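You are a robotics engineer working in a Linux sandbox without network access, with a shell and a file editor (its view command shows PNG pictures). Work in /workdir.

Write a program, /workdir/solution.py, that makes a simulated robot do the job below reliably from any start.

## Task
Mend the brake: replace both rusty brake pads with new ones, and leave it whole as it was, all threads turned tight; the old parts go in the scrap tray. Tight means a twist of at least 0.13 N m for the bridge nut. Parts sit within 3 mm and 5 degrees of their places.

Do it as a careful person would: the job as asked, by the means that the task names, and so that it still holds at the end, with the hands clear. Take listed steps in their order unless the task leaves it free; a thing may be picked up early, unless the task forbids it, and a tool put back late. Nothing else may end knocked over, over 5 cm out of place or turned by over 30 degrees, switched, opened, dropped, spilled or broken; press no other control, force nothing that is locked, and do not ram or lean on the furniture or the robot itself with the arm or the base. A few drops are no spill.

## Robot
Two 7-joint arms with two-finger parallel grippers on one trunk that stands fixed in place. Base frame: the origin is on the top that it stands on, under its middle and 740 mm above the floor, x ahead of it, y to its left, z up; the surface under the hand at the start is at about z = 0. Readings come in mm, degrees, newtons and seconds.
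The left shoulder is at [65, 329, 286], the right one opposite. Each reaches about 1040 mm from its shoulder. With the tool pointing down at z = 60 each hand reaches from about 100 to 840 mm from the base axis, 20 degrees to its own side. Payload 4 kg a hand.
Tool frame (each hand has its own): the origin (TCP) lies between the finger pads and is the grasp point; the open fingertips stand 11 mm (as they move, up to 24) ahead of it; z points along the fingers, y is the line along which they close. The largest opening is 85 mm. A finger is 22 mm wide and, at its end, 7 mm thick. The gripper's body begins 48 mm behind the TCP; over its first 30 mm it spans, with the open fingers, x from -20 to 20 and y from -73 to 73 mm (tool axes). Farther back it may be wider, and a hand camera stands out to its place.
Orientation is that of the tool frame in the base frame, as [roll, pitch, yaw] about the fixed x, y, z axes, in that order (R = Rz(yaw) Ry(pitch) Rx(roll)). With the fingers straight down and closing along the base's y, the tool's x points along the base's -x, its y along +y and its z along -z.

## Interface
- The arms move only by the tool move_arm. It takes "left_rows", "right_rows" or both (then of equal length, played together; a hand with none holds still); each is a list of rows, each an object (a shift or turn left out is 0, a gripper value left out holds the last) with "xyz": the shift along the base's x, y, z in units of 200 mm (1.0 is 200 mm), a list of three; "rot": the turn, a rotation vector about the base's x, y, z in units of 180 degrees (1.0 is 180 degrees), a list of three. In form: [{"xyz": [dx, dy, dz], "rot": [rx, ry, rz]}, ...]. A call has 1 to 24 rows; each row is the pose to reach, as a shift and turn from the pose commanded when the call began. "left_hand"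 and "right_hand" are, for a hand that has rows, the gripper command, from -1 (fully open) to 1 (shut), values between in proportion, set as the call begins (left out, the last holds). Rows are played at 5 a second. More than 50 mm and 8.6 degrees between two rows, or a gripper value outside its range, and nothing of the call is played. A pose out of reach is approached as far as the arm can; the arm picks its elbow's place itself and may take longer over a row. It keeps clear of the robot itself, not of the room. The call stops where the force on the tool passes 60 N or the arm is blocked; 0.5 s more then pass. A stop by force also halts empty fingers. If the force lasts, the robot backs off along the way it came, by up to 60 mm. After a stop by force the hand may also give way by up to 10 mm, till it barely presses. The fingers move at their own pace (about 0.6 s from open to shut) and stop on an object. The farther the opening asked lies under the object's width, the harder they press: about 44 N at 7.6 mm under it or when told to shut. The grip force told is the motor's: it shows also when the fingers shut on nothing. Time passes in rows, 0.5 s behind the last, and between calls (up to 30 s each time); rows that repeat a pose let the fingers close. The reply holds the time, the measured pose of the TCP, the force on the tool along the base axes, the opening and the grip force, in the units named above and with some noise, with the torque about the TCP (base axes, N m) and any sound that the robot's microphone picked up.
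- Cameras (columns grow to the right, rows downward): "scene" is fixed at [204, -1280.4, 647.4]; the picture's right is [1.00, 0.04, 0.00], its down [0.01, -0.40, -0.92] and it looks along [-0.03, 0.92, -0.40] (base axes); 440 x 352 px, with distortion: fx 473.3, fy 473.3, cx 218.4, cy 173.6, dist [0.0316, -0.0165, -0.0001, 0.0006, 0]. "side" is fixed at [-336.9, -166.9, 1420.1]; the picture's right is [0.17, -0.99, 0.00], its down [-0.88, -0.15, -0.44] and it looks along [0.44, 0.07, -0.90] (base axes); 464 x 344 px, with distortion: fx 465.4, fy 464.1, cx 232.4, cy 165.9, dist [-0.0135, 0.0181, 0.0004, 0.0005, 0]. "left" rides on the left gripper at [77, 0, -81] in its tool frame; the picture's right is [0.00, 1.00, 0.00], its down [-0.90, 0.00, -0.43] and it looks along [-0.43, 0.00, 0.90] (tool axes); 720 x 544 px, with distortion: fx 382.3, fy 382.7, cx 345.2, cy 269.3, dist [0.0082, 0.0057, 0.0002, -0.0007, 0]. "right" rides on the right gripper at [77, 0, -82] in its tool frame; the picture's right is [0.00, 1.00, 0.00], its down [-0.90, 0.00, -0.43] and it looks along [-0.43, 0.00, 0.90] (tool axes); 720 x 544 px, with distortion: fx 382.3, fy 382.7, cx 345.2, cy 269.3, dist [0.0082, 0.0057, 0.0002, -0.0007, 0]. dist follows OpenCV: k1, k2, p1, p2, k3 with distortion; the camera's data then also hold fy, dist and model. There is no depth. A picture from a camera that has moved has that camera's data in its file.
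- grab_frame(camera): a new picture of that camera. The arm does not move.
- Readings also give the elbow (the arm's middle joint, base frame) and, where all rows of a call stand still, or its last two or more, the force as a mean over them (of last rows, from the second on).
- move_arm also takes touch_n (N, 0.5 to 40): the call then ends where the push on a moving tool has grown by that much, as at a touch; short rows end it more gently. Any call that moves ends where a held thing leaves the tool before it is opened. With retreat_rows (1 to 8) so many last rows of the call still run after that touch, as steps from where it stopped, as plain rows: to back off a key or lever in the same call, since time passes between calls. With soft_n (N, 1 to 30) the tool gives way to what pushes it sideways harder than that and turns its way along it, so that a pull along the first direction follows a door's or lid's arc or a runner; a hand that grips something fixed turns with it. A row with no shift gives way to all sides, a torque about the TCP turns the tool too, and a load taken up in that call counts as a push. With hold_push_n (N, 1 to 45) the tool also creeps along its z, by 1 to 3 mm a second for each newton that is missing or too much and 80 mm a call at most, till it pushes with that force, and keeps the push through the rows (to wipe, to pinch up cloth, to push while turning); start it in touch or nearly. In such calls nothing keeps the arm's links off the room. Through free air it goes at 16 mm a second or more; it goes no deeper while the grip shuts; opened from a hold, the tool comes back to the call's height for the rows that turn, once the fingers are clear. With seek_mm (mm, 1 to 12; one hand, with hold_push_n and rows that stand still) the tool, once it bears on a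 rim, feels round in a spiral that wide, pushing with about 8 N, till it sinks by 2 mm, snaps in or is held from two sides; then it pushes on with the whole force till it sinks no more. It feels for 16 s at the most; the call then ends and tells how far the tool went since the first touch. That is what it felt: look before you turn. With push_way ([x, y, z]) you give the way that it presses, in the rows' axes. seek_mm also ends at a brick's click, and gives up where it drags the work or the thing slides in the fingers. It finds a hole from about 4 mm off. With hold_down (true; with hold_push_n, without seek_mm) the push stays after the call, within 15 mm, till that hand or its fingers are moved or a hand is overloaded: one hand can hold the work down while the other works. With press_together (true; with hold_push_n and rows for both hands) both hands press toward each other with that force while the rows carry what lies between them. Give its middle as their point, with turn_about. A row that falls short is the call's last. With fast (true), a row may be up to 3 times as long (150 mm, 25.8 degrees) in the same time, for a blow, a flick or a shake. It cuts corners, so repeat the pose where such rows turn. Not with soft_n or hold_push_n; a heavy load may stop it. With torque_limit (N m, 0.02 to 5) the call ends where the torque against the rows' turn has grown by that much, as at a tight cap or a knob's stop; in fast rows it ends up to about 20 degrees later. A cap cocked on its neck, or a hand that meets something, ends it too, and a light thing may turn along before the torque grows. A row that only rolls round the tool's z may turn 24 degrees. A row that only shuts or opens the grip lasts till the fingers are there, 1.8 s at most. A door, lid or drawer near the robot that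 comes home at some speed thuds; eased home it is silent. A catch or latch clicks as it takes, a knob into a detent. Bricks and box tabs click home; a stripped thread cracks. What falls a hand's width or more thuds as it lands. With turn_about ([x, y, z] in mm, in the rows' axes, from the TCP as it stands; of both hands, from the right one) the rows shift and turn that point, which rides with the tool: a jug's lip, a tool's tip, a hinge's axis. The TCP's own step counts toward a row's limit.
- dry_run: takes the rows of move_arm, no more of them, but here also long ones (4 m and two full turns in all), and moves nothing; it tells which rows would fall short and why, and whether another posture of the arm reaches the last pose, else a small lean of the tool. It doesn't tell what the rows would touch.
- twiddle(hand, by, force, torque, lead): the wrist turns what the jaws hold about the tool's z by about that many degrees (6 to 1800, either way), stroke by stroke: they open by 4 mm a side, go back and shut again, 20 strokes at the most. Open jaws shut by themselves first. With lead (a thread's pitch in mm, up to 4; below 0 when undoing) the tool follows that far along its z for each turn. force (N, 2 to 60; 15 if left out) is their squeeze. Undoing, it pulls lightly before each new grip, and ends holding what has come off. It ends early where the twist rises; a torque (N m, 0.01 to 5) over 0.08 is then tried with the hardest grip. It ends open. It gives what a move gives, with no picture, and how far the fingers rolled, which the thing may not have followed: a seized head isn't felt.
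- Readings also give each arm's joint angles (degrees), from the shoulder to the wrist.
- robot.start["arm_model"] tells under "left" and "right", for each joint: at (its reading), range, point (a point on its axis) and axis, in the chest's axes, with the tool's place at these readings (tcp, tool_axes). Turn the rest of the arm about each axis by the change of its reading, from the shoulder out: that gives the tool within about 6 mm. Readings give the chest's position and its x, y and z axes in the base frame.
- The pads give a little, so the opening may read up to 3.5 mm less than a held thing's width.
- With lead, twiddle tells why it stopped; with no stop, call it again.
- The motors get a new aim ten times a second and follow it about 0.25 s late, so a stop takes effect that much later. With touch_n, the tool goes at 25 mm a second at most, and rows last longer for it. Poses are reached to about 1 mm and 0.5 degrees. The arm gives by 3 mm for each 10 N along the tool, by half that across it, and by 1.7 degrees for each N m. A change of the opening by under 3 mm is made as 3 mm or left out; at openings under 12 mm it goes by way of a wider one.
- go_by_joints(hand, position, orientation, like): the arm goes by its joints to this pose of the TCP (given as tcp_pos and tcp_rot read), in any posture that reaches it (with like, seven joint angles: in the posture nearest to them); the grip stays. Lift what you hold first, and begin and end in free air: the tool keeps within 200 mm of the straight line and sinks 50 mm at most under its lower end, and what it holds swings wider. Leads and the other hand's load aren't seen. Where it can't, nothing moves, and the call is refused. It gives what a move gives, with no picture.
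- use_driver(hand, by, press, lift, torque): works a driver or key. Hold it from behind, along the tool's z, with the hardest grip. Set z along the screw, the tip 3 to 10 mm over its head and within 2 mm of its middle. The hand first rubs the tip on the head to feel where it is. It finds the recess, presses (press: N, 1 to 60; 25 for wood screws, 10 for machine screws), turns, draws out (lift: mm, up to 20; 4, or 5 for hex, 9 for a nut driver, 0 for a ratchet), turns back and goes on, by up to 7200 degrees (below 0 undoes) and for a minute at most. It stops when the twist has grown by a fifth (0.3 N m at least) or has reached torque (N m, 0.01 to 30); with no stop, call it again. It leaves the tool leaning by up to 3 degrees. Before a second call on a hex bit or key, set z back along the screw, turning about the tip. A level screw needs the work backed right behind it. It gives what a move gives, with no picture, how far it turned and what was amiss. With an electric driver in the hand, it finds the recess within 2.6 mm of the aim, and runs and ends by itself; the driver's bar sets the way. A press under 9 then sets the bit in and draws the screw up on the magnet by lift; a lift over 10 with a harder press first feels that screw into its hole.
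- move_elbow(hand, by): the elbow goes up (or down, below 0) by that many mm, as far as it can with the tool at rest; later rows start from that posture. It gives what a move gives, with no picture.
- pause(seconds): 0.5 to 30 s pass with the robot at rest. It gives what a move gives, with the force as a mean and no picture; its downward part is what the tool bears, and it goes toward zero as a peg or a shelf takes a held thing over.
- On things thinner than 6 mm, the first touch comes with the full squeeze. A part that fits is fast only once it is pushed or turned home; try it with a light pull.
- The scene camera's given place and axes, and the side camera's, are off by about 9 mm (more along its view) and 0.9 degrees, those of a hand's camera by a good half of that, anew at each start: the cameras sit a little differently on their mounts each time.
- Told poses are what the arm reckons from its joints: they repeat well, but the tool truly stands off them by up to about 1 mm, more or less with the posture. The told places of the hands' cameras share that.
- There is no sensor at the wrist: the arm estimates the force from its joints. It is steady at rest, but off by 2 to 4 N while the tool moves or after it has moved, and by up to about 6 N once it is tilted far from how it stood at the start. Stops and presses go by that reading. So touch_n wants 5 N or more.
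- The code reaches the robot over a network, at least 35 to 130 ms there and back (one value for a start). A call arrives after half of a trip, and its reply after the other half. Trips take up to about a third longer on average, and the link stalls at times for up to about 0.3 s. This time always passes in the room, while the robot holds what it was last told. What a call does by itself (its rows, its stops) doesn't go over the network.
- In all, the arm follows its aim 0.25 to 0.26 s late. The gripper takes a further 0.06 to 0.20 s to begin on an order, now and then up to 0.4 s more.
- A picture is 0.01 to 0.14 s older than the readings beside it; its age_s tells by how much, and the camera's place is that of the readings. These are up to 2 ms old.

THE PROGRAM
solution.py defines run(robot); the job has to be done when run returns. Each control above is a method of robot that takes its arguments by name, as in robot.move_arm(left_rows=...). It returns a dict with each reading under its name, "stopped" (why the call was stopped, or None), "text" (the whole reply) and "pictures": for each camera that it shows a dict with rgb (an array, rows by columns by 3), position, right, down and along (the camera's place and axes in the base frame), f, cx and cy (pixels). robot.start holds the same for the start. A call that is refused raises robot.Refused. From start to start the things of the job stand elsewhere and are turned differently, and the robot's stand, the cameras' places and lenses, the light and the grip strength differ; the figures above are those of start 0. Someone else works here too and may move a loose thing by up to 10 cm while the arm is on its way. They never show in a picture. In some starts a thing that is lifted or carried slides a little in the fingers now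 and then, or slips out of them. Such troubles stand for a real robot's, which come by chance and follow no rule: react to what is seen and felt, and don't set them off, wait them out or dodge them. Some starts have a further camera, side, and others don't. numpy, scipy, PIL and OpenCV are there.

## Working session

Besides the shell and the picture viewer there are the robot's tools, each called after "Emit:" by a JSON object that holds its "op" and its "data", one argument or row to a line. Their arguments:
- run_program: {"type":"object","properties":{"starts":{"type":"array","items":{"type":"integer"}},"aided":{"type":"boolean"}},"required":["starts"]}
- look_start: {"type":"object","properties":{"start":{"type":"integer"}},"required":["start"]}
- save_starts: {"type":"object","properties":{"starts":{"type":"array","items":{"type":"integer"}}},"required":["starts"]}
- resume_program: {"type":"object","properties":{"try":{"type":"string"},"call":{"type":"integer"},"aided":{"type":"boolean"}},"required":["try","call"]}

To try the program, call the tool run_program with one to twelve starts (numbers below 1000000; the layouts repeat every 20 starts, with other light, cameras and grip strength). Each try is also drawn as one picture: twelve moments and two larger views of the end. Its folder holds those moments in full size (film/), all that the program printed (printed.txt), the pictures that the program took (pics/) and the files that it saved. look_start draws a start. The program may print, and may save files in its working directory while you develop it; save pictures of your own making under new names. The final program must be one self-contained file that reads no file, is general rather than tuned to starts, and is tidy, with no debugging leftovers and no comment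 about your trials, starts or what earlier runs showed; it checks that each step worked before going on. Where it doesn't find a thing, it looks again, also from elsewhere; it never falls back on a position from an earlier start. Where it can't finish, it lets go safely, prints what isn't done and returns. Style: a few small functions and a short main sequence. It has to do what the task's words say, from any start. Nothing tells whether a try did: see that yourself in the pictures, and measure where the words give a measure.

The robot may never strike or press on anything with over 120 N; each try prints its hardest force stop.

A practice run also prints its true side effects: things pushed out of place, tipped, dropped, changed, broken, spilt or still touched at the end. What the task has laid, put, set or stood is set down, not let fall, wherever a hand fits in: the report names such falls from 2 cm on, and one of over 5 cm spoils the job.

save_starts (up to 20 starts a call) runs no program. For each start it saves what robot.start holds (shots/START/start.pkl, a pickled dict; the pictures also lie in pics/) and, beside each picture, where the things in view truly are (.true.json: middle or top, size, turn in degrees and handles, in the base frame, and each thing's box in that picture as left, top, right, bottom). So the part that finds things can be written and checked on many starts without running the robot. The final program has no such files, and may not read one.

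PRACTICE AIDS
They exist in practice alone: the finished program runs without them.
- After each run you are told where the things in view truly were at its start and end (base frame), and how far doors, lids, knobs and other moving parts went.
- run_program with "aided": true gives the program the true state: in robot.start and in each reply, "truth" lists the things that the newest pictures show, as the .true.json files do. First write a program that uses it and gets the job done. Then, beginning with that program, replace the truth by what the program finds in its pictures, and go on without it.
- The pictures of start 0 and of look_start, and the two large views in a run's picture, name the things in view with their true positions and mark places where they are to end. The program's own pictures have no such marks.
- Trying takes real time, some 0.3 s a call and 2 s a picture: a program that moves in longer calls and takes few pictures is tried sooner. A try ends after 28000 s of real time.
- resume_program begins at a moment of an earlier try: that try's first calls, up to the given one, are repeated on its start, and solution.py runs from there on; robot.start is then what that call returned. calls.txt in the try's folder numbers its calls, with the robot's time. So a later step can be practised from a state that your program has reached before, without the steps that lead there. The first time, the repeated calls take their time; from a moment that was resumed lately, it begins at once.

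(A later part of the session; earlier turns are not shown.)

```bash
cd /workdir; ls; cat build.sh; cat src/z_dev.py; wc -l src/*
```

```text
aided.py
build.sh
collect_tail.py
crop.py
dev.py
ev.py
final.py
lib0.py
lib1.py
mont.py
pics
pr.sh
probe1.py
probe2.py
rp.py
runs
shots
showfit.py
slips.py
slips2.py
solution.py
solution_028.py
src
src_v1
src_v2
src_v3
start0
sub.py
t1.py
t10.py
t11.py
t12.py
t13.py
t14.py
t15.py
t16.py
t17.py
t18.py
t19.py
t2.py
t20.py
t21.py
t22.py
t23.py
t24.py
t25.py
t26.py
t27.py
t28.py
t29.py
t3.py
t30.py
t31.py
t32.py
t33.py
t34.py
t35.py
t36.py
t4.py
t5.py
t6.py
t7.py
t8.py
t9.py
tq.py
tr.sh
v
cd /workdir; cat src/[a-g]_*.py > final.py; if [ "$1" = final ]; then cp final.py solution.py; else cat final.py src/z_dev.py > solution.py; fi; python3 -c "import ast;ast.parse(open('solution.py').read())"; wc -l solution.py


# ======== development logging only
import pickle as _pk, time as _tm, traceback as _tb, sys as _sys
_DROP = 0
_TEST = 'resume'
_LOG = dict(views=[], fits=[], events=[])
_ST = dict(truth=None, t=0, n=0, drop=None)
_F = open('trace.txt', 'w')
_print = print
def _say(*a): _print(f"{_ST['t']:.0f} #{_ST['n']}", *a, file=_F, flush=True)
def print(*a):
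    _say('**', *a); (_TEST or _DROP and 'done' not in str(a) and 'mended' not in str(a)) or _print(f"{_ST['t']:.0f}", *a)
_NAMES = {'brake': 'brake stand', 'bridge': 'black caliper bridge', 'clip': 'pad retainer clip', 'rusty pad': 'rusty brake pad', 'new pad': 'new brake pad'}
def _ri(part, pose): return [r is part.rest_of(pose) for r in part.rests].index(True)
def _err(part, pose):
    L = [t for t in _ST['truth'] or [] if t['name'] == _NAMES.get(part.name, part.name)]
    if not L or pose is None: return ''
    pts = corners(part.shape); c = place(pose, (pts.min(0) + pts.max(0)) / 2)
    t = min(L, key=lambda t: norm(np.array(t['centre']) - c)); k = _ri(part, pose)
    return f"err {np.round(c - t['centre'], 1)} " + (f"rest{k}" if k else f"{wrap(yaw_of(pose) - t['yaw'] - 30 * (part.shape is NUT), part.rests[0].period):.1f}") + (f" TILT {t['tilt']}" if t['tilt'] > 1 else '')
def _rel(b, pose): return np.round((inv(b.stand.pose) @ pose)[:3, 3]).astype(int)
class _Rob:
    def __init__(s, r): s.r = r; s.start = r.start; s.Refused = r.Refused
    def __getattr__(s, k):
        def f(**kw):
            try: r = getattr(s.r, k)(**kw)
            except s.r.Refused as e:
                _say('REFUSED', k, e); raise
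            _ST['n'] += 1
            if _TEST and _ST['t'] > 2600: raise SystemError('too long')
            if r.get('truth') is not None: _ST['truth'] = r['truth']; _watch(r['truth'])
            if 't' in r: _ST['t'] = r['t']
            extra = [l for l in r['text'].split('\n') if not l.startswith(('left_', 'right_', 't:', 'chest', 'left j', 'right j')) and 'as was asked' not in l and 'so far' not in l]
            if k != 'grab_frame' and extra and 'every row' not in extra[0]: _say('  dry' if k == 'dry_run' else '  !!', ' | '.join(extra).replace('the commanded pose is now the measured one', '')[:200])
            _LOG['events'].append(dict(n=_ST['n'], k=k, kw={a: (b if 'rows' not in a else (len(b), b[-1])) for a, b in kw.items()}, r={a: b for a, b in r.items() if a not in ('pictures', 'truth', 'text')}))
            if k == 'grab_frame': _ST['pic'] = {a: b for a, b in r['pictures'][kw['camera']].items() if a != 'rgb'}
            return r
        return f
def _wrap(cls, name, after):
    old = globals()[name] if cls is None else getattr(cls, name)
    def new(*a, **k):
        r = old(*a, **k); after(r, *a, **k); return r
    new.__name__ = name
    if cls is None: globals()[name] = new
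    else: setattr(cls, name, new)
def _look(v, arm):
    b = _ST['bench']; v.n = _ST['n']; _ST['qs'] = {}
    _LOG['views'].append(dict(n=v.n, side=arm.side, T=arm.pose, w=arm.opening, mount=arm.mount, cam=_ST['pic'], truth=_ST['truth'], t=_ST['t'], tag=_ST.get('step'),
        parts=[(p.known, None if p.offset is None else p.pose, 'stand' if p.holder is b.stand else 'arm' if p.holder else None) for p in b.parts]))
_wrap(Arm, 'look', _look)
_wrap(Bench, '__init__', lambda r, b, rob: _ST.update(bench=b))
_wrap(Bench, 'match', lambda r, b, view, part, *a, **k: _ST['qs'].setdefault(part.name, []).append(round(r[0], 2)))
def _q(part): return f"q{max(_ST['qs'].get(part.name, [0])):.2f}"
_track = Bench.track
def _tr(b, view, part, **k):
    try: _track(b, view, part, **k)
    finally: _say(f"  fit {part.name} z{view.tool[2,3]:.0f}", _q(part), f'lead {part.lead:.2f}', _err(part, part.pose))
Bench.track = _tr
_wrap(Bench, 'sits', lambda r, b, v, part: _say('  sits', part.name, r, _ST['qs'][part.name], _err(part, part.pose)))
_wrap(Bench, 'search', lambda r, b, v, part, near, reach, *a: reach > 200 and _say(f"  search {part.name} at {_rel(b, v.tool) if b.stand.offset is not None else ''}", [(round(s, 2), _err(part, p)[4:]) for s, p in r[:2]]))
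_wrap(Bench, 'measure', lambda r, b, part, near: _say(f"measure {part.name} {r[0]:.2f} tilt {part.tilt(r[1]):.0f}", _rel(b, r[1]), _err(part, r[1])))
_wrap(Bench, 'calibrate', lambda r, b: _say('calibrated', b.arm.side, np.round(step_of(b.arm.mount), 2), _err(b.stand, b.stand.pose)))
_wrap(None, 'choose', lambda r, b, part, *a, **k: _say('choose', b.arm.side, part.name, f'w{r[0].width:.0f} rest{_ri(part, part.pose)}>{_ri(part, r[1])} lean {lean_of(part.pose @ r[0].pose):.0f}>{lean_of(r[1] @ r[0].pose):.0f}', 'twist', round(b.arm.twist(part.pose @ r[0].pose)), round(b.arm.twist(r[1] @ r[0].pose)), _rel(b, part.pose), _rel(b, r[1]), f'cpu {_tm.process_time():.0f}'))
def _took(r, b, part, *a):
    _say('  took', part.name, b.arm.opening, b.arm.read('force')); _ST['drop'] = None
    if _ST['rng'].random() < _DROP: _ST['drop'] = _ST['rng'].uniform(40, 450)
    if _ST.get('armed') and part.upright: _ST['armed'] = False; _ST['drop'] = _ST['rng'].uniform(45, 240)
_wrap(None, 'take', _took)
_wrap(None, 'insert', lambda r, b, part, *a: _say('inserted', part.name, round(part.pose[2, 3], 1), b.arm.read('force')))
_wrap(None, 'tighten', lambda r, arm, *a: _say('  tighten', r, arm.read('wrist_torque')[2], arm.pose[2, 3]))
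_load = Bench.track_load
def _tl(b, v):
    p = b.arm.load; before = p.offset; _load(b, v)
    _say('  load', p.name, _q(p), np.round(step_of(inv(before) @ p.offset), 1), _err(p, p.pose))
Bench.track_load = _tl
_SEEN = {}
def _watch(T):
    for t in T:
        if t['name'] in ('brake stand', 'scrap tray', 'slotted pad block', 'black spin-on filter', 'caliper paint can', 'brake leaflet'):
            if t['name'] in _SEEN and norm(np.subtract(_SEEN[t['name']], t['centre'])) > 4: _say('MOVED', t['name'], _SEEN[t['name']], t['centre'], t['yaw'])
            _SEEN[t['name']] = t['centre']
_play = Arm.play
def _pl(arm, steps, opening=None, **limits):
    if arm.load and _ST['drop'] is not None and opening is None:
        way = np.cumsum(norm(np.diff([np.zeros(3)] + [s[:3] for s in steps], axis=0), axis=1))
        if way[-1] > _ST['drop'] and 'hold_push_n' not in limits:
            k = int(np.searchsorted(way, _ST['drop'])); _ST['drop'] = None; part, arm.load = arm.load, None; w = arm.opening
            _play(arm, steps[:k + 1], **limits); _say('INJECTED DROP', part.name, _rel(_ST['bench'], part.pose))
            ahead = [s - steps[k] for s in steps[k + 1:k + 3]] or [np.zeros(6)]
            _play(arm, ahead + ahead[-1:], w + 10); part.lose(); _play(arm, [np.zeros(6)], 0)
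            raise Trouble(f'the {part.name} was dropped for the test')
        _ST['drop'] -= way[-1]
    return _play(arm, steps, opening, **limits)
Arm.play = _pl
_attempt, _run = attempt, run
def attempt(bench, step, *args):
    _ST['step'] = step.__name__ + ' ' + getattr(args[0], 'name', '') if args else step.__name__
    _say('=====', _ST['step'], f'cpu {_tm.process_time():.0f}'); return _attempt(bench, step, *args)
def _loose(b, nut, seat):
    hold, s = fetch(b, nut, seat)
    insert(b, nut, s); release(b.arm, nut); b.seat(nut, s)
def _test(rob):
    b = Bench(rob); out = []
    def do(drop, step, *a):
        _ST['armed'] = drop; t = _ST['t']; ok = attempt(b, step, *a)
        if drop or not ok: out.append(f"{step.__name__[:5]}@{t:.0f}+{_ST['t'] - t:.0f}" + ' FAIL' * (not ok))
        if not ok or _ST['t'] > 1800: raise Trouble('stuck')
    try:
        do(0, Bench.use, b.arms[0]); do(0, Bench.find, b.tray); do(0, remove_nut, b.nuts[0])
        if _TEST == 'flip':
            def flip(b, nut):
                b.find(nut); survey(b)
                if nut.upright:
                    t = moved((0, 0, 0, 0, 55, 0)); move(b, nut, laid_out(nut, free_spots(b, nut), above(t, -place(t, corners(NUT))[:, 2].min()))); b.find(nut); survey(b)
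                tell_ends(b, nut); H = nut.rests[1].holds; keep = H[:]
                H[:] = [h._replace(pose=inv(nut.rests[1].pose) @ h.pose) for h in holds(0, 5, 2, 19.8, ALONG, SLANTS)]
                try: move(b, nut, laid_out(nut, free_spots(b, nut), nut.rests[2].pose), 100)
                finally: H[:] = keep
                if not nut.upside_down: raise Trouble('not yet flipped')
            for i in range(2):
                do(0, flip, b.nuts[0]); b.nuts[0].lose(); do(0, _loose, b.nuts[0], at(STUDS[0], 0, NUT_FREE))
                if not i: do(0, remove_nut, b.nuts[0])
        elif _TEST == 'nut':
            for i in range(5): do(1, _loose, b.nuts[0], at(STUDS[i % 2 * 0], 0, NUT_FREE)); do(1, remove_nut, b.nuts[0])
            do(0, _loose, b.nuts[0], at(STUDS[0], 0, NUT_FREE))
        else: do(0, remove_nut, b.nuts[1])
        if _TEST == 'bar':
            for i in range(2): do(1, park, b.bridge); do(1, mount, b.bridge, BRIDGE_SEAT)
            do(0, park, b.bridge)
            for i in range(4): do(1, park, b.clip); do(1, mount, b.clip, CLIP_SEAT)
        if _TEST == 'pad':
            for p in b.new_pads: do(0, Bench.find, p)
            do(0, park, b.bridge); do(0, park, b.clip)
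            for p, s in zip(b.old_pads, PAD_SEATS): do(1, scrap, p); do(0, mount, p, s); do(1, scrap, p)
            for p, s in zip(b.new_pads, PAD_SEATS): do(1, mount, p, s)
    except Trouble: pass
    _print(' '.join(out))
_RES = (1, 0, 'tray')
def _resume(rob):
    S = _pk.load(open(f'/workdir/shots/{_RES[0]}/start.pkl', 'rb')); now = rob.start
    rob.start = S; b = Bench(rob); b.arms[0].readings.update({k: v for k, v in now.items() if k not in ('pictures', 'arm_model', 'truth')})
    b.arms[1 - _RES[1]].resting = True; b.arm = b.arms[_RES[1]]; b.arm.grip(85); b.use(b.arm)
    def gone(*ps):
        for p in ps: p.seat = None; p.holder = None; p.offset = None; p.known = False
    if _RES[2] == 'nut':
        gone(*b.nuts); b.nuts[1].put(at(378, 101, 0, 31)); b.nuts[0].put(b.stand.pose @ at(0, 50, 230)); b.nuts[0].lose()
        _print(attempt(b, remove_nut, b.nuts[0]))
    else:
        gone(b.clip, b.bridge, *b.nuts)
        for p in (b.tray, b.clip, b.bridge, *b.nuts): attempt(b, Bench.find, p)
    if _RES[2] == 'newpad':
        gone(*b.old_pads); b.seat(b.new_pads[0], PAD_SEATS[0])
        _print(attempt(b, mount, b.new_pads[1], PAD_SEATS[1]))
    if _RES[2] == 'tray':
        b.old_pads[0].put(above(b.tray.pose, 200)); b.old_pads[0].lose()
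        _print(attempt(b, scrap, b.old_pads[0]))
    attempt(b, get_clear)
def run(robot):
    np.set_printoptions(suppress=True, linewidth=200, legacy='1.25') if np.__version__ >= '2' else np.set_printoptions(suppress=True, linewidth=200)
    _ST['rng'] = np.random.default_rng(int(robot.start['pictures']['left']['rgb'].sum()) if _TEST != 'resume' else 0)
    try: (_resume if _TEST == 'resume' else _test if _TEST else _run)(_Rob(robot))
    except Exception: _say(_tb.format_exc()); _print(_tb.format_exc()[-600:])
    finally: _pk.dump(_LOG, open('log.pkl', 'wb'))
   81 src/a_geom.py
  249 src/b_shapes.py
  141 src/c_fit.py
  118 src/d_find.py
  173 src/e_arm.py
  308 src/f_bench.py
  425 src/g_job.py
  164 src/z_dev.py
 1659 total
```

```bash
cd /workdir; cat src/g_job.py
```

```text
# ---------------------------------------------------------------- planning a move

SHORT = at(z=-25)


def survey(bench):
    bench.look_down(place(bench.stand.pose, (-120, 150, 0)), 420)


def free_spots(bench, part):
    """Three places behind the brake with room for a part and the hand, the best first."""
    taken = ~bench.bare | (bench.footprints(bench.others(part)) > 0)
    low, tall = (CELL * cv2.distanceTransform((~mask).astype(np.uint8), cv2.DIST_L2, 5)
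                 for mask in (taken, bench.big_things()))
    line, rated = np.linspace((-.5, 0, 0), (.5, 0, 0), 15) * part.size, []
    for x, y in itertools.product(range(-350, 0, 10), range(100, 310, 10)):
        spot = bench.stand.pose @ at(x, y)
        under = tuple(cells(place(spot, line)).T)
        rated.append((3 * min(low[under].min(), 50) + min(tall[under].min(), 100) - np.hypot(x, y) / 20, spot))
    spots = []
    for _, spot in best(rated):
        if len(spots) < 3 and all(apart(spot, other) > 50 for other in spots):
            spots.append(spot)
    return spots


def laid_out(part, spots, lying):
    """Goals with their costs: the part lying in a given way on these spots, turned all round."""
    return [(15 * index, spot @ at(yaw=yaw) @ lying)
            for index, spot in enumerate(spots) for yaw in range(0, 360, 180 if part.long else 30)]


def righted(part):
    """A fallen part stood up. One that no hold can stand up is tipped so far that it rolls over."""
    if part.upright or not (part.long or part.upside_down):
        return part.rests[0].pose
    tipped = moved((0, 0, 0, -40, 0, 0) if part.long else (0, 0, 0, 0, 60, 0)) @ part.rest.pose
    return above(tipped, -place(tipped, corners(part.shape))[:, 2].min())


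def hindrance(bench, part, hand, opening, crowded):
    """How much is in the way of the hand in this pose; infinite if it meets the table, the wall or a known thing."""
    points = place(hand, hand_points(opening))
    if points[:, 2].min() < .5 or bench.meets_wall(hand):
        return np.inf
    foot = place(hand @ SHORT, hand_points(opening)) if bench.under_brake(hand) else points
    column = np.vstack([points] + [foot + (0, 0, rise) for rise in range(0, 121, 15)])
    column = column[column[:, 2] < 200]
    if any(other.meets(column) for other in bench.others(part)):
        return np.inf
    share = crowded[tuple(cells(points).T)].mean() * (hand[2, 3] < 50)
    lean = lean_of(hand)
    return lean + lean ** 2 / 90 + (100 * (share > 0) + 200 * share) * (1 + lean / 15)


def efforts(bench, part, poses, grips):
    """How awkward it is to have the part in each of these poses, in each of these holds, with each arm."""
    crowded = bench.big_things() & ~bench.footprints([bench.stand, bench.tray]).astype(bool)
    table = np.zeros((len(poses), len(grips), 2))
    for (i, pose), (k, hold) in itertools.product(enumerate(poses), enumerate(grips)):
        hand = pose @ hold.pose
        table[i, k] = [arm.strain(hand) + arm.strain(arm.clear(hand)) + .65 * hold.width for arm in bench.arms]
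        if table[i, k].min() < np.inf:
            table[i, k] += hindrance(bench, part, hand, hold.opening, crowded)
    return table


def choose(bench, part, goals, detour=None):
    """The least awkward hold and goal that an arm can carry out. That arm is put to work.

    If a detour's cost is given, the goal may also be a free spot from which the goals are easier to reach.
    """
    held = bench.arm.load
    grips = [Hold(inv(part.offset), bench.arm.opening)] if held else part.holds
    stops = [] if detour is None else laid_out(part, free_spots(bench, part), part.rest.pose)
    costs, poses = zip(*goals, *stops)
    ends = efforts(bench, part, poses, grips) + np.array(costs)[:, None, None]
    for end, pose in zip(ends, poses):
        end[[hold.spare for hold in grips]] += np.inf if pose[2, 3] > 100 else 60
    for stop in ends[len(goals):]:
        stop += detour + (stop + ends[:len(goals)].min(0)).min()
    totals = ends + efforts(bench, part, [part.pose], grips) + (0, 40 * (bench.arm is bench.arms[0]))
    totals += [[part.distrust(hold)] for hold in grips]
    for index in np.argsort(totals.min((0, 1))):
        arm, table = bench.arms[index], totals[..., index]
        if table.min() < np.inf and (arm is bench.arm or not held):
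            bench.use(arm)
            for hold, goal in ranked(table, grips, poses)[:50]:
                start, load = part.pose @ hold.pose, place(inv(hold.pose), corners(part.shape))
                way = [] if held else arm.route(arm.pose, above(start @ SHORT, 85)) + [start]
                if bench.can_go(way + arm.route(start, above(goal @ hold.pose, 60), load) + [goal @ hold.pose]):
                    return hold, goal
    if not held:
        part.missed.append(grips[0])
        part.lose()
    raise Trouble(f'no arm finds a way to move the {part.name}')


def ranked(table, grips, poses):
    """The holds and goals in the order of their costs, with no more than eight goals for a hold."""
    pairs = [(-table[i, k], hold, poses[i]) for k, hold in enumerate(grips) for i in table[:, k].argsort()[:8]]
    return [(hold, pose) for rating, hold, pose in best(pairs) if rating > -np.inf]


# ---------------------------------------------------------------- handling parts

def take(bench, part, hold):
    """Feel the way down to a part, looking again as it comes nearer, and shut the fingers on it."""
    arm, short = bench.arm, hold.pose @ SHORT
    part.missed.append(hold)
    arm.travel(above(part.pose @ short, 85), hold.opening)
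    for height, lower in ((83, 15), (13, 0)):
        bench.track(arm.look(), part)
        arm.go(above(part.pose @ short, height))
        if arm.feel_to((part.pose @ short)[2, 3] + lower, 10, 5) > 3:
            break
    else:
        goal = part.pose @ hold.pose
        if arm.feel_to(goal[2, 3], 10, 5, goal[:3, 2]) < 2:
            arm.go(goal)
            arm.grip(0)
            if any(abs(arm.opening - other.width) < min(2.5, other.width * .7) for other in part.holds):
                return part.missed.clear()
    part.lose()
    raise Trouble(f'the fingers did not shut squarely on the {part.name}')


def release(arm, part):
    arm.load = None
    part.put(part.pose)
    arm.grip(arm.opening + PLAY)
    back = arm.pose @ at(z=-20)
    arm.go(back, above(back, 30))


def lift(bench, part):
    """Draw a part up, and out from under the caliper, till it is clear of everything. See how it hangs."""
    arm, height = bench.arm, max(25, part.depth + 12) if part.pose[2, 3] > 100 else 25
    outward = (arm.pose - bench.stand.pose)[:2, 3] if bench.under_brake(arm.pose) else None
    part.put(part.pose, arm)
    arm.load = part
    if arm.feel_to(arm.pose[2, 3] + height, 15, 5) > 3:
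        release(arm, part)
        part.lose()
        raise Trouble(f'the {part.name} does not come free')
    if outward is not None:
        arm.feel_to(arm.pose[2, 3] + 20, 15, 5, (*3 * outward / norm(outward), 1))
    arm.go(arm.clear(arm.pose, arm.load_points))
    bench.track_load(arm.look())


def set_down(bench, part, goal):
    arm = bench.arm
    arm.travel(above(goal @ inv(part.offset), 60))
    view = arm.look()
    bench.track_load(view)
    holder = bench.tray if bench.in_tray(part, goal) else None
    if holder:
        bench.track(view, holder)
    target = goal @ inv(part.offset)
    arm.go(above(target, 22))
    arm.feel_to(target[2, 3] - 6, 5)
    if arm.pose[2, 3] > target[2, 3] + 19:
        raise Trouble(f'something is in the way of the {part.name}')
    release(arm, part)
    part.put(goal, holder)
    part.seat = None
    if part.level:
        bench.track(arm.look(), part)
    else:
        part.lose()


def move(bench, part, goals, detour=None):
    hold, goal = choose(bench, part, goals, detour)
    take(bench, part, hold)
    lift(bench, part)
    set_down(bench, part, goal)


def put_away(bench, part):
    """Set the part in the fingers down on a free spot."""
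    set_down(bench, part, choose(bench, part, laid_out(part, free_spots(bench, part), part.rest.pose))[1])


def tell_ends(bench, nut):
    """Look at a lying nut from both ends, as far as there is room, to tell its bore from its dome."""
    arm = bench.arm
    for hand in [nut.base(nut.pose) @ at(yaw=heading) @ tool(20, 0, 55) for heading in ALONG]:
        effort = efforts(bench, nut, [nut.pose], [Hold(inv(nut.pose) @ hand, 73)])[0, 0, bench.arms.index(arm)]
        if nut.lead < .3 and effort < 140 and bench.can_go(arm.route(arm.pose, hand)):
            arm.travel(above(hand, 60), 85)
            arm.feel_to(hand[2, 3], 10, 5)
            bench.track(arm.look(), nut, may_turn=True)
    return nut.lead > .15


def fetch(bench, part, seat):
    """Take a part up, ready for a seat. If need be, first stand it up or move it to a better place."""
    seats = [(0, goal) for goal in part.turns(bench.stand.pose @ seat)]
    for _ in range(5):
        bench.find(part)
        ready = part.upright and part.level
        if not ready:
            survey(bench)
        unsure = part.shape is NUT and part.rest is part.rests[1] and not tell_ends(bench, part)
        goals = seats if ready else laid_out(part, free_spots(bench, part), righted(part))
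        hold, goal = choose(bench, part, goals, -1000 if unsure or part.missed and not ready else 100)
        take(bench, part, hold)
        lift(bench, part)
        if goal[2, 3] > 100:
            return hold, inv(bench.stand.pose) @ goal
        set_down(bench, part, goal)
    raise Trouble(f'the {part.name} cannot be brought to its seat')


def aim(bench, part):
    """Hold a part straight over its seat, going by how both lie in the picture."""
    arm = bench.arm
    for gap, look in ((22, True), (5, True), (3, False), (3, False)):
        arm.travel(above(bench.stand.pose @ part.seat @ inv(part.offset), part.depth + gap))
        if look:
            view = arm.look()
            bench.track(view, bench.stand)
            bench.track_load(view)


def insert(bench, part, seat):
    """Lower a held part into its seat on the brake, feeling round for it if it bears on a rim."""
    arm, play, part.seat = bench.arm, np.clip(part.depth / 7, 2.5, 6), seat
    for _ in range(3):
        aim(bench, part)
        goal = bench.stand.pose @ seat @ inv(part.offset)
        home = goal[2, 3]
        arm.feel_to(home - play - 2, 6)
        if arm.pose[2, 3] > home + play:
            arm.shift(hold=2, hold_push_n=8, seek_mm=3, push_way=[0, 0, -1])
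            arm.feel_to(home - play - 2, 6)
        if arm.pose[2, 3] < home + play and apart(arm.pose, goal) < 6:
            return
        arm.feel_to(home + part.depth + 12, 15)
    raise Trouble(f'the {part.name} does not go into its seat')


# ---------------------------------------------------------------- turning the nuts

PITCH, STROKE = 1.25, 240
TIGHT = .13


def follow(bench, nut, hold):
    """Note how the nut in the fingers stands on its stud."""
    pose = inv(bench.stand.pose) @ bench.arm.pose @ inv(hold.pose)
    nut.put(bench.stand.pose @ pose, bench.stand)
    nut.seat = at(nut.seat[0, 3], 0, min(pose[2, 3], NUT_FREE), yaw_of(pose))


def comes_away(arm):
    """Whether the nut in the fingers follows a light pull."""
    arm.shift(hold=2)
    before = arm.read('force')[2]
    arm.shift(3.5, hold=2)
    if before - arm.read('force')[2] < 4.5:
        return True
    arm.shift(-3.5)
    return False


def regrip(arm, hold, turn, rise=0):
    arm.shift(rise, turn, wait=4, opening=hold.opening)
    if arm.grip(0) < hold.width - 2:
        raise Trouble('the nut is gone from between the fingers')


def unscrew(bench, nut, hold):
    arm = bench.arm
    for _ in range(14):
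        if arm.shift(PITCH * STROKE / 360, STROKE):
            raise Trouble('the nut does not turn')
        follow(bench, nut, hold)
        if nut.pose[2, 3] > NUT_FREE + .3 and comes_away(arm):
            return follow(bench, nut, hold)
        regrip(arm, hold, -STROKE)
    raise Trouble('the nut does not come off')


def tighten(arm, hold):
    """Turn on in small steps till the wrist feels well over the twist asked for."""
    arm.shift(hold=5, opening=hold.opening)
    arm.shift(hold=2)
    idle, twists = arm.read('wrist_torque')[2], [0]
    arm.grip(0)
    for _ in range(6):
        arm.shift(turn=-3)
        twists.append(arm.read('wrist_torque')[2] - idle)
        if min(twists[-2:]) > 2.5 * TIGHT:
            return True
    return False


def screw_on(bench, nut, hold):
    arm = bench.arm
    start, slide = heading_of(arm.pose), (inv(nut.offset) - hold.pose)[2, 3]
    arm.load = None
    bench.seat(nut, nut.seat)
    arm.shift(-1)
    for stroke in range(14):
        tight = arm.shift(-PITCH * STROKE / 360, -STROKE, torque_limit=.3) and tighten(arm, hold)
        if stroke:
            follow(bench, nut, hold)
        if tight and stroke < 7:
            raise Trouble('the nut jams before it is home')
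        if tight:
            return
        if stroke == 1 and comes_away(arm):
            raise Trouble('the nut does not take the thread')
        regrip(arm, hold, 60 * min(5, (start - heading_of(arm.pose) + 30) % 360 // 60), -slide * (stroke == 0))
    raise Trouble('the nut does not come tight')


# ---------------------------------------------------------------- the job

def park(bench, part):
    """Take a part off the brake and lay it behind it."""
    bench.find(part)
    if part.pose[2, 3] > 100:
        survey(bench)
        move(bench, part, laid_out(part, free_spots(bench, part), part.rest.pose))


def remove_nut(bench, nut):
    bench.find(nut)
    if nut.holder is not bench.stand:
        return park(bench, nut)
    arm = bench.arms[0]
    bench.use(arm)
    survey(bench)
    hold = min(nut.rest.holds[:6], key=lambda hold: abs(arm.twist(nut.pose @ hold.pose) + STROKE / 2))
    take(bench, nut, hold)
    unscrew(bench, nut, hold)
    lift(bench, nut)
    put_away(bench, nut)


def scrap(bench, pad):
    """Set a pad down in the tray. One that fell in is laid down anew, unless the fingers cannot get at it."""
    bench.find(bench.tray)
    bench.find(pad)
    if pad.holder is not bench.tray and (len(pad.missed) < 3 or not bench.in_tray(pad, pad.pose)):
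        goals = []
        for spot in (bench.tray.pose @ at(x, y, 4) for x in (-35, 35) for y in (-22, 22)):
            cost = 4 * max(0, 65 - min(apart(spot, p.pose) for p in bench.others(pad) if p is not bench.tray))
            goals += [(cost, spot @ at(yaw=yaw) @ rest.pose) for yaw in (0, 180) for rest in (pad.rest, pad.rests[0])]
        move(bench, pad, goals, 200)
    if not bench.in_tray(pad, pad.pose):
        raise Trouble('the rusty pad is not yet in the tray')


def mount(bench, part, seat):
    """Put a part in its seat. If it then doesn't look right, it is taken from there and put in once more."""
    first_time = part.holder is not bench.stand
    _, seat = fetch(bench, part, seat)
    insert(bench, part, seat)
    release(bench.arm, part)
    bench.seat(part, seat)
    if first_time and not bench.sits(bench.arm.look(), part):
        raise Trouble(f'the {part.name} does not seem to sit in its seat')


def mount_nut(bench, nut, x):
    remove_nut(bench, nut)
    bench.use(bench.arms[0])
    hold, _ = fetch(bench, nut, at(x, 0, NUT_FREE))
    arm, stud = bench.arm, bench.stand.pose @ at(x)
    insert(bench, nut, at(x, 0, NUT_FREE, arm.bearing(stud) + STROKE / 2 - heading_of(stud @ hold.pose)))
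    screw_on(bench, nut, hold)
    release(arm, nut)
    bench.seat(nut, nut.seat)


def get_clear(bench):
    """Let go of what isn't carried, rise, and lay down what is."""
    arm = bench.arm
    if not arm.load:
        arm.grip(max(arm.opening, 8) + PLAY)
    arm.feel_to(max(arm.pose[2, 3], 280), 20, 10)
    arm.unwind()
    if bench.stand.offset is not None:
        bench.find(bench.stand)
    if arm.load:
        survey(bench)
        put_away(bench, arm.load)


def attempt(bench, step, *args):
    """Do a step, starting it afresh after each trouble. Tells whether it got done."""
    for tries in range(12):
        try:
            if tries:
                get_clear(bench)
            step(bench, *args)
            return True
        except Trouble as trouble:
            print(trouble)
            if isinstance(trouble, Missing):
                break
    return False


def run(robot):
    bench = Bench(robot)
    steps = [('find the brake', Bench.use, bench.arms[0]),
             *[(f'find the {part.name}', Bench.find, part) for part in (*bench.new_pads, bench.tray)],
             *[('take off a nut', remove_nut, nut) for nut in bench.nuts],
             ('take off the bridge', park, bench.bridge), ('take off the clip', park, bench.clip),
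             *[('scrap a rusty pad', scrap, pad) for pad in bench.old_pads],
             *[('put in a new pad', mount, pad, seat) for pad, seat in zip(bench.new_pads, PAD_SEATS)],
             ('put on the clip', mount, bench.clip, CLIP_SEAT), ('put on the bridge', mount, bench.bridge, BRIDGE_SEAT),
             *[('screw on a nut', mount_nut, nut, x) for nut, x in zip(bench.nuts, STUDS)]]
    while steps and attempt(bench, *steps[0][1:]):
        steps.pop(0)
    attempt(bench, get_clear)
    print('not done: ' + ', '.join(step[0] for step in steps) if steps else 'the brake is mended')
```

Emit:
{"op": "resume_program", "data": {
  "try": "032_start1",
  "call": 240,
  "aided": true
}}

```text
start 1: the program ran to its end; ended at 673 s after 163 calls; force stops 0; side effects: none; picture: runs/037_start1/film.png
truly, at the start (base frame, mm): new brake pad middle [228.0, -332.0, 42.0], turned -112.0 degrees; new brake pad middle [280.0, -353.0, 42.0], turned -112.0 degrees; pad retainer clip middle [150.0, -100.0, 164.0], turned -90.0 degrees; black caliper bridge middle [150.0, -100.0, 162.0], turned -90.0 degrees; bridge nut middle [150.0, -53.0, 180.0], turned -90.0 degrees; bridge nut middle [150.0, -147.0, 180.0], turned -90.0 degrees; rusty brake pad middle [138.0, -100.0, 145.0], turned -90.0 degrees; rusty brake pad middle [162.0, -100.0, 145.0], turned 90.0 degrees; scrap top [160.0, 170.0, 4.0], turned -90.0 degrees; brake leaflet middle [463.0, -495.0, 133.0], turned -89.0 degrees; slotted pad block middle [254.0, -343.0, 11.0], turned -112.0 degrees; brake stand middle [155.0, -100.0, 90.0], turned -90.0 degrees
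truly, at the end (base frame, mm): new brake pad middle [228.0, -332.0, 42.0], turned -112.0 degrees; new brake pad middle [280.0, -353.0, 42.0], turned -112.0 degrees; pad retainer clip middle [294.0, -41.0, 10.0], turned -130.0 degrees; black caliper bridge middle [389.0, 30.0, 6.0], turned -90.0 degrees; bridge nut middle [331.0, -31.0, 12.0], turned -152.0 degrees; bridge nut middle [318.0, 41.0, 12.0], turned 150.0 degrees; rusty brake pad middle [137.0, 130.0, 11.0], turned 90.0 degrees; rusty brake pad middle [161.0, -100.0, 145.0], turned 90.0 degrees; scrap top [159.0, 165.0, 4.0], turned -90.0 degrees; brake stand middle [154.0, -100.0, 90.0], turned -90.0 degrees
True
```

```bash
cd /workdir; cat runs/037_start1/trace.txt | cut -c1-200 | tail -70; cat runs/037_start1/printed.txt | tail
```

```text
456 #4   search brake at  [(1.57, '[2.6 4.5 0.3] 0.6'), (1.26, '[-7.3  4.3  0.3] -179.2')]
466 #12 calibrated left [ 75.59   0.75 -79.88 -20.4  -19.85  88.33] err [0.7 0.7 0. ] 0.4
466 #12 ===== find scrap tray cpu 1
475 #17   search scrap tray at [-169   79  400] [(1.62, '[-0.5 -0.8  3.7] 0.0')]
478 #23 measure scrap tray 1.65 tilt 0 [-265   10    0] err [-1.   0.7 -0.5] -0.0
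478 #23 ===== find clip cpu 2
486 #28   search clip at [ 70  72 401] [(1.81, '[ 0.5  2.2 -0.8] -0.4'), (1.71, '[ 2.8 -0.1 -1.3] rest2')]
495 #34 measure clip 1.85 tilt 0 [-59 145   0] err [0.1 1.8 0. ] -0.3
495 #34 ===== find bridge cpu 7
502 #39   search bridge at [ 71  72 399] [(0.57, '[-145.9 -149.3  173.8] 0.5'), (0.53, '[-376.7  -19.5    3.2] rest1')]
507 #42   search bridge at [-170   81  401] [(1.58, '[-0.7  1.7 -1.2] 0.3'), (0.99, '[-5.9  2.4  5.1] rest1')]
511 #48 measure bridge 1.49 tilt 0 [-129  240    0] err [-0.4  1.3  0. ] 0.2
511 #48 ===== find bridge nut cpu 9
519 #53   search bridge nut at [ 70  73 402] [(1.18, '[-170.9  -87.5  149.5] rest1'), (1.09, '[-0.5  0.2 -0.8] -29.0')]
526 #59 measure bridge nut 0.35 tilt 0 [ 8 46 16] err [-134.6  -64.4    4.1] rest1
533 #65 measure bridge nut 0.93 tilt 0 [-133  175    9] err [-2.2  2.7 -3.4] rest1
538 #71 measure bridge nut 0.52 tilt 0 [56 47  8] err [-134.1 -123.6    7.5] 3.2
542 #74   search bridge nut at [-170   80  400] [(1.46, '[ 0.6  0.4 -0.9] 4.3'), (1.4, '[-0.3  0.1  0.9] -1.9')]
548 #80 measure bridge nut 1.36 tilt 0 [-69 182   0] err [0.3 1.5 0. ] -6.6
548 #80 ===== find bridge nut cpu 16
555 #85   search bridge nut at [ 70  73 401] [(1.14, '[-170.7  -88.   149.7] rest1'), (1.09, '[-170.   -91.4  150.1] rest1')]
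562 #91 measure bridge nut 0.51 tilt 0 [55 46  8] err [-135.1 -122.9    7.5] 12.7
567 #97 measure bridge nut 0.46 tilt 0 [-11   4 163] err [-177.3  -69.6  150.6] rest1
573 #103 measure bridge nut 0.53 tilt 0 [ 36  53 138] err [-128.3 -103.6  138. ] -27.2
576 #106   search bridge nut at [-170   79  400] [(1.31, '[0.2 1.3 0. ] 2.2'), (0.96, '[164.1 278.7  -4.5] rest1')]
580 #112 measure bridge nut 0.99 tilt 0 [-129  176    9] err [ 0.2  0.6 -3.4] rest1
580 #112 ===== scrap rusty pad cpu 24
587 #117   search rusty pad at [-246   44  400] [(1.49, '[-1.9  2.9 -3.8] rest2 TILT 90'), (0.82, '[ 12.4 -17.6  23. ] -0.9 TILT 90')]
590 #123 measure rusty pad 1.53 tilt 0 [-262   11   11] err [-1.8  1.8  0. ] rest2 TILT 90
627 #137 calibrated right [ 81.39  -0.35 -81.89 -20.27 -19.83  88.16] err [ 0.5  0.6 -0. ] 0.4
627 #138 choose right rusty pad w40 rest2>2 lean 0>0 twist -48 12 [-262   12   11] [-230   22   11] cpu 32
633 #140   fit rusty pad z140 q0.63 lead 0.40 err [-1.6  0.6  0. ] rest2 TILT 90
637 #143   fit rusty pad z70 q0.80 lead 0.40 err [-0.9  0.6  0.2] rest2 TILT 90
644 #148   took rusty pad 40.0 [-2.2 -0.9 -0.4]
648 #151   load rusty pad q0.92 [-0.3  0.2 -0.2 -0.   0.1 -0.2] err [-1.1  0.  -0.2] rest2 TILT 90
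652 #153   load rusty pad q0.86 [ 0.1 -0.  -0.   0.   0.  -0.1] err [-0.9  0.7 -0.2] rest2 TILT 90
652 #153   fit scrap tray z92 q0.84 lead 0.00 err [-0.8  1.  -0.3] -0.1
659 #159   fit scrap tray z81 q0.89 lead 0.00 err [-0.6  1.  -0.6] -0.1
659 #159   fit rusty pad z81 q0.75 lead 0.40 err [-0.6  0.8 -0.1] rest2 TILT 90
659 #159 ===== get_clear cpu 33
True
```

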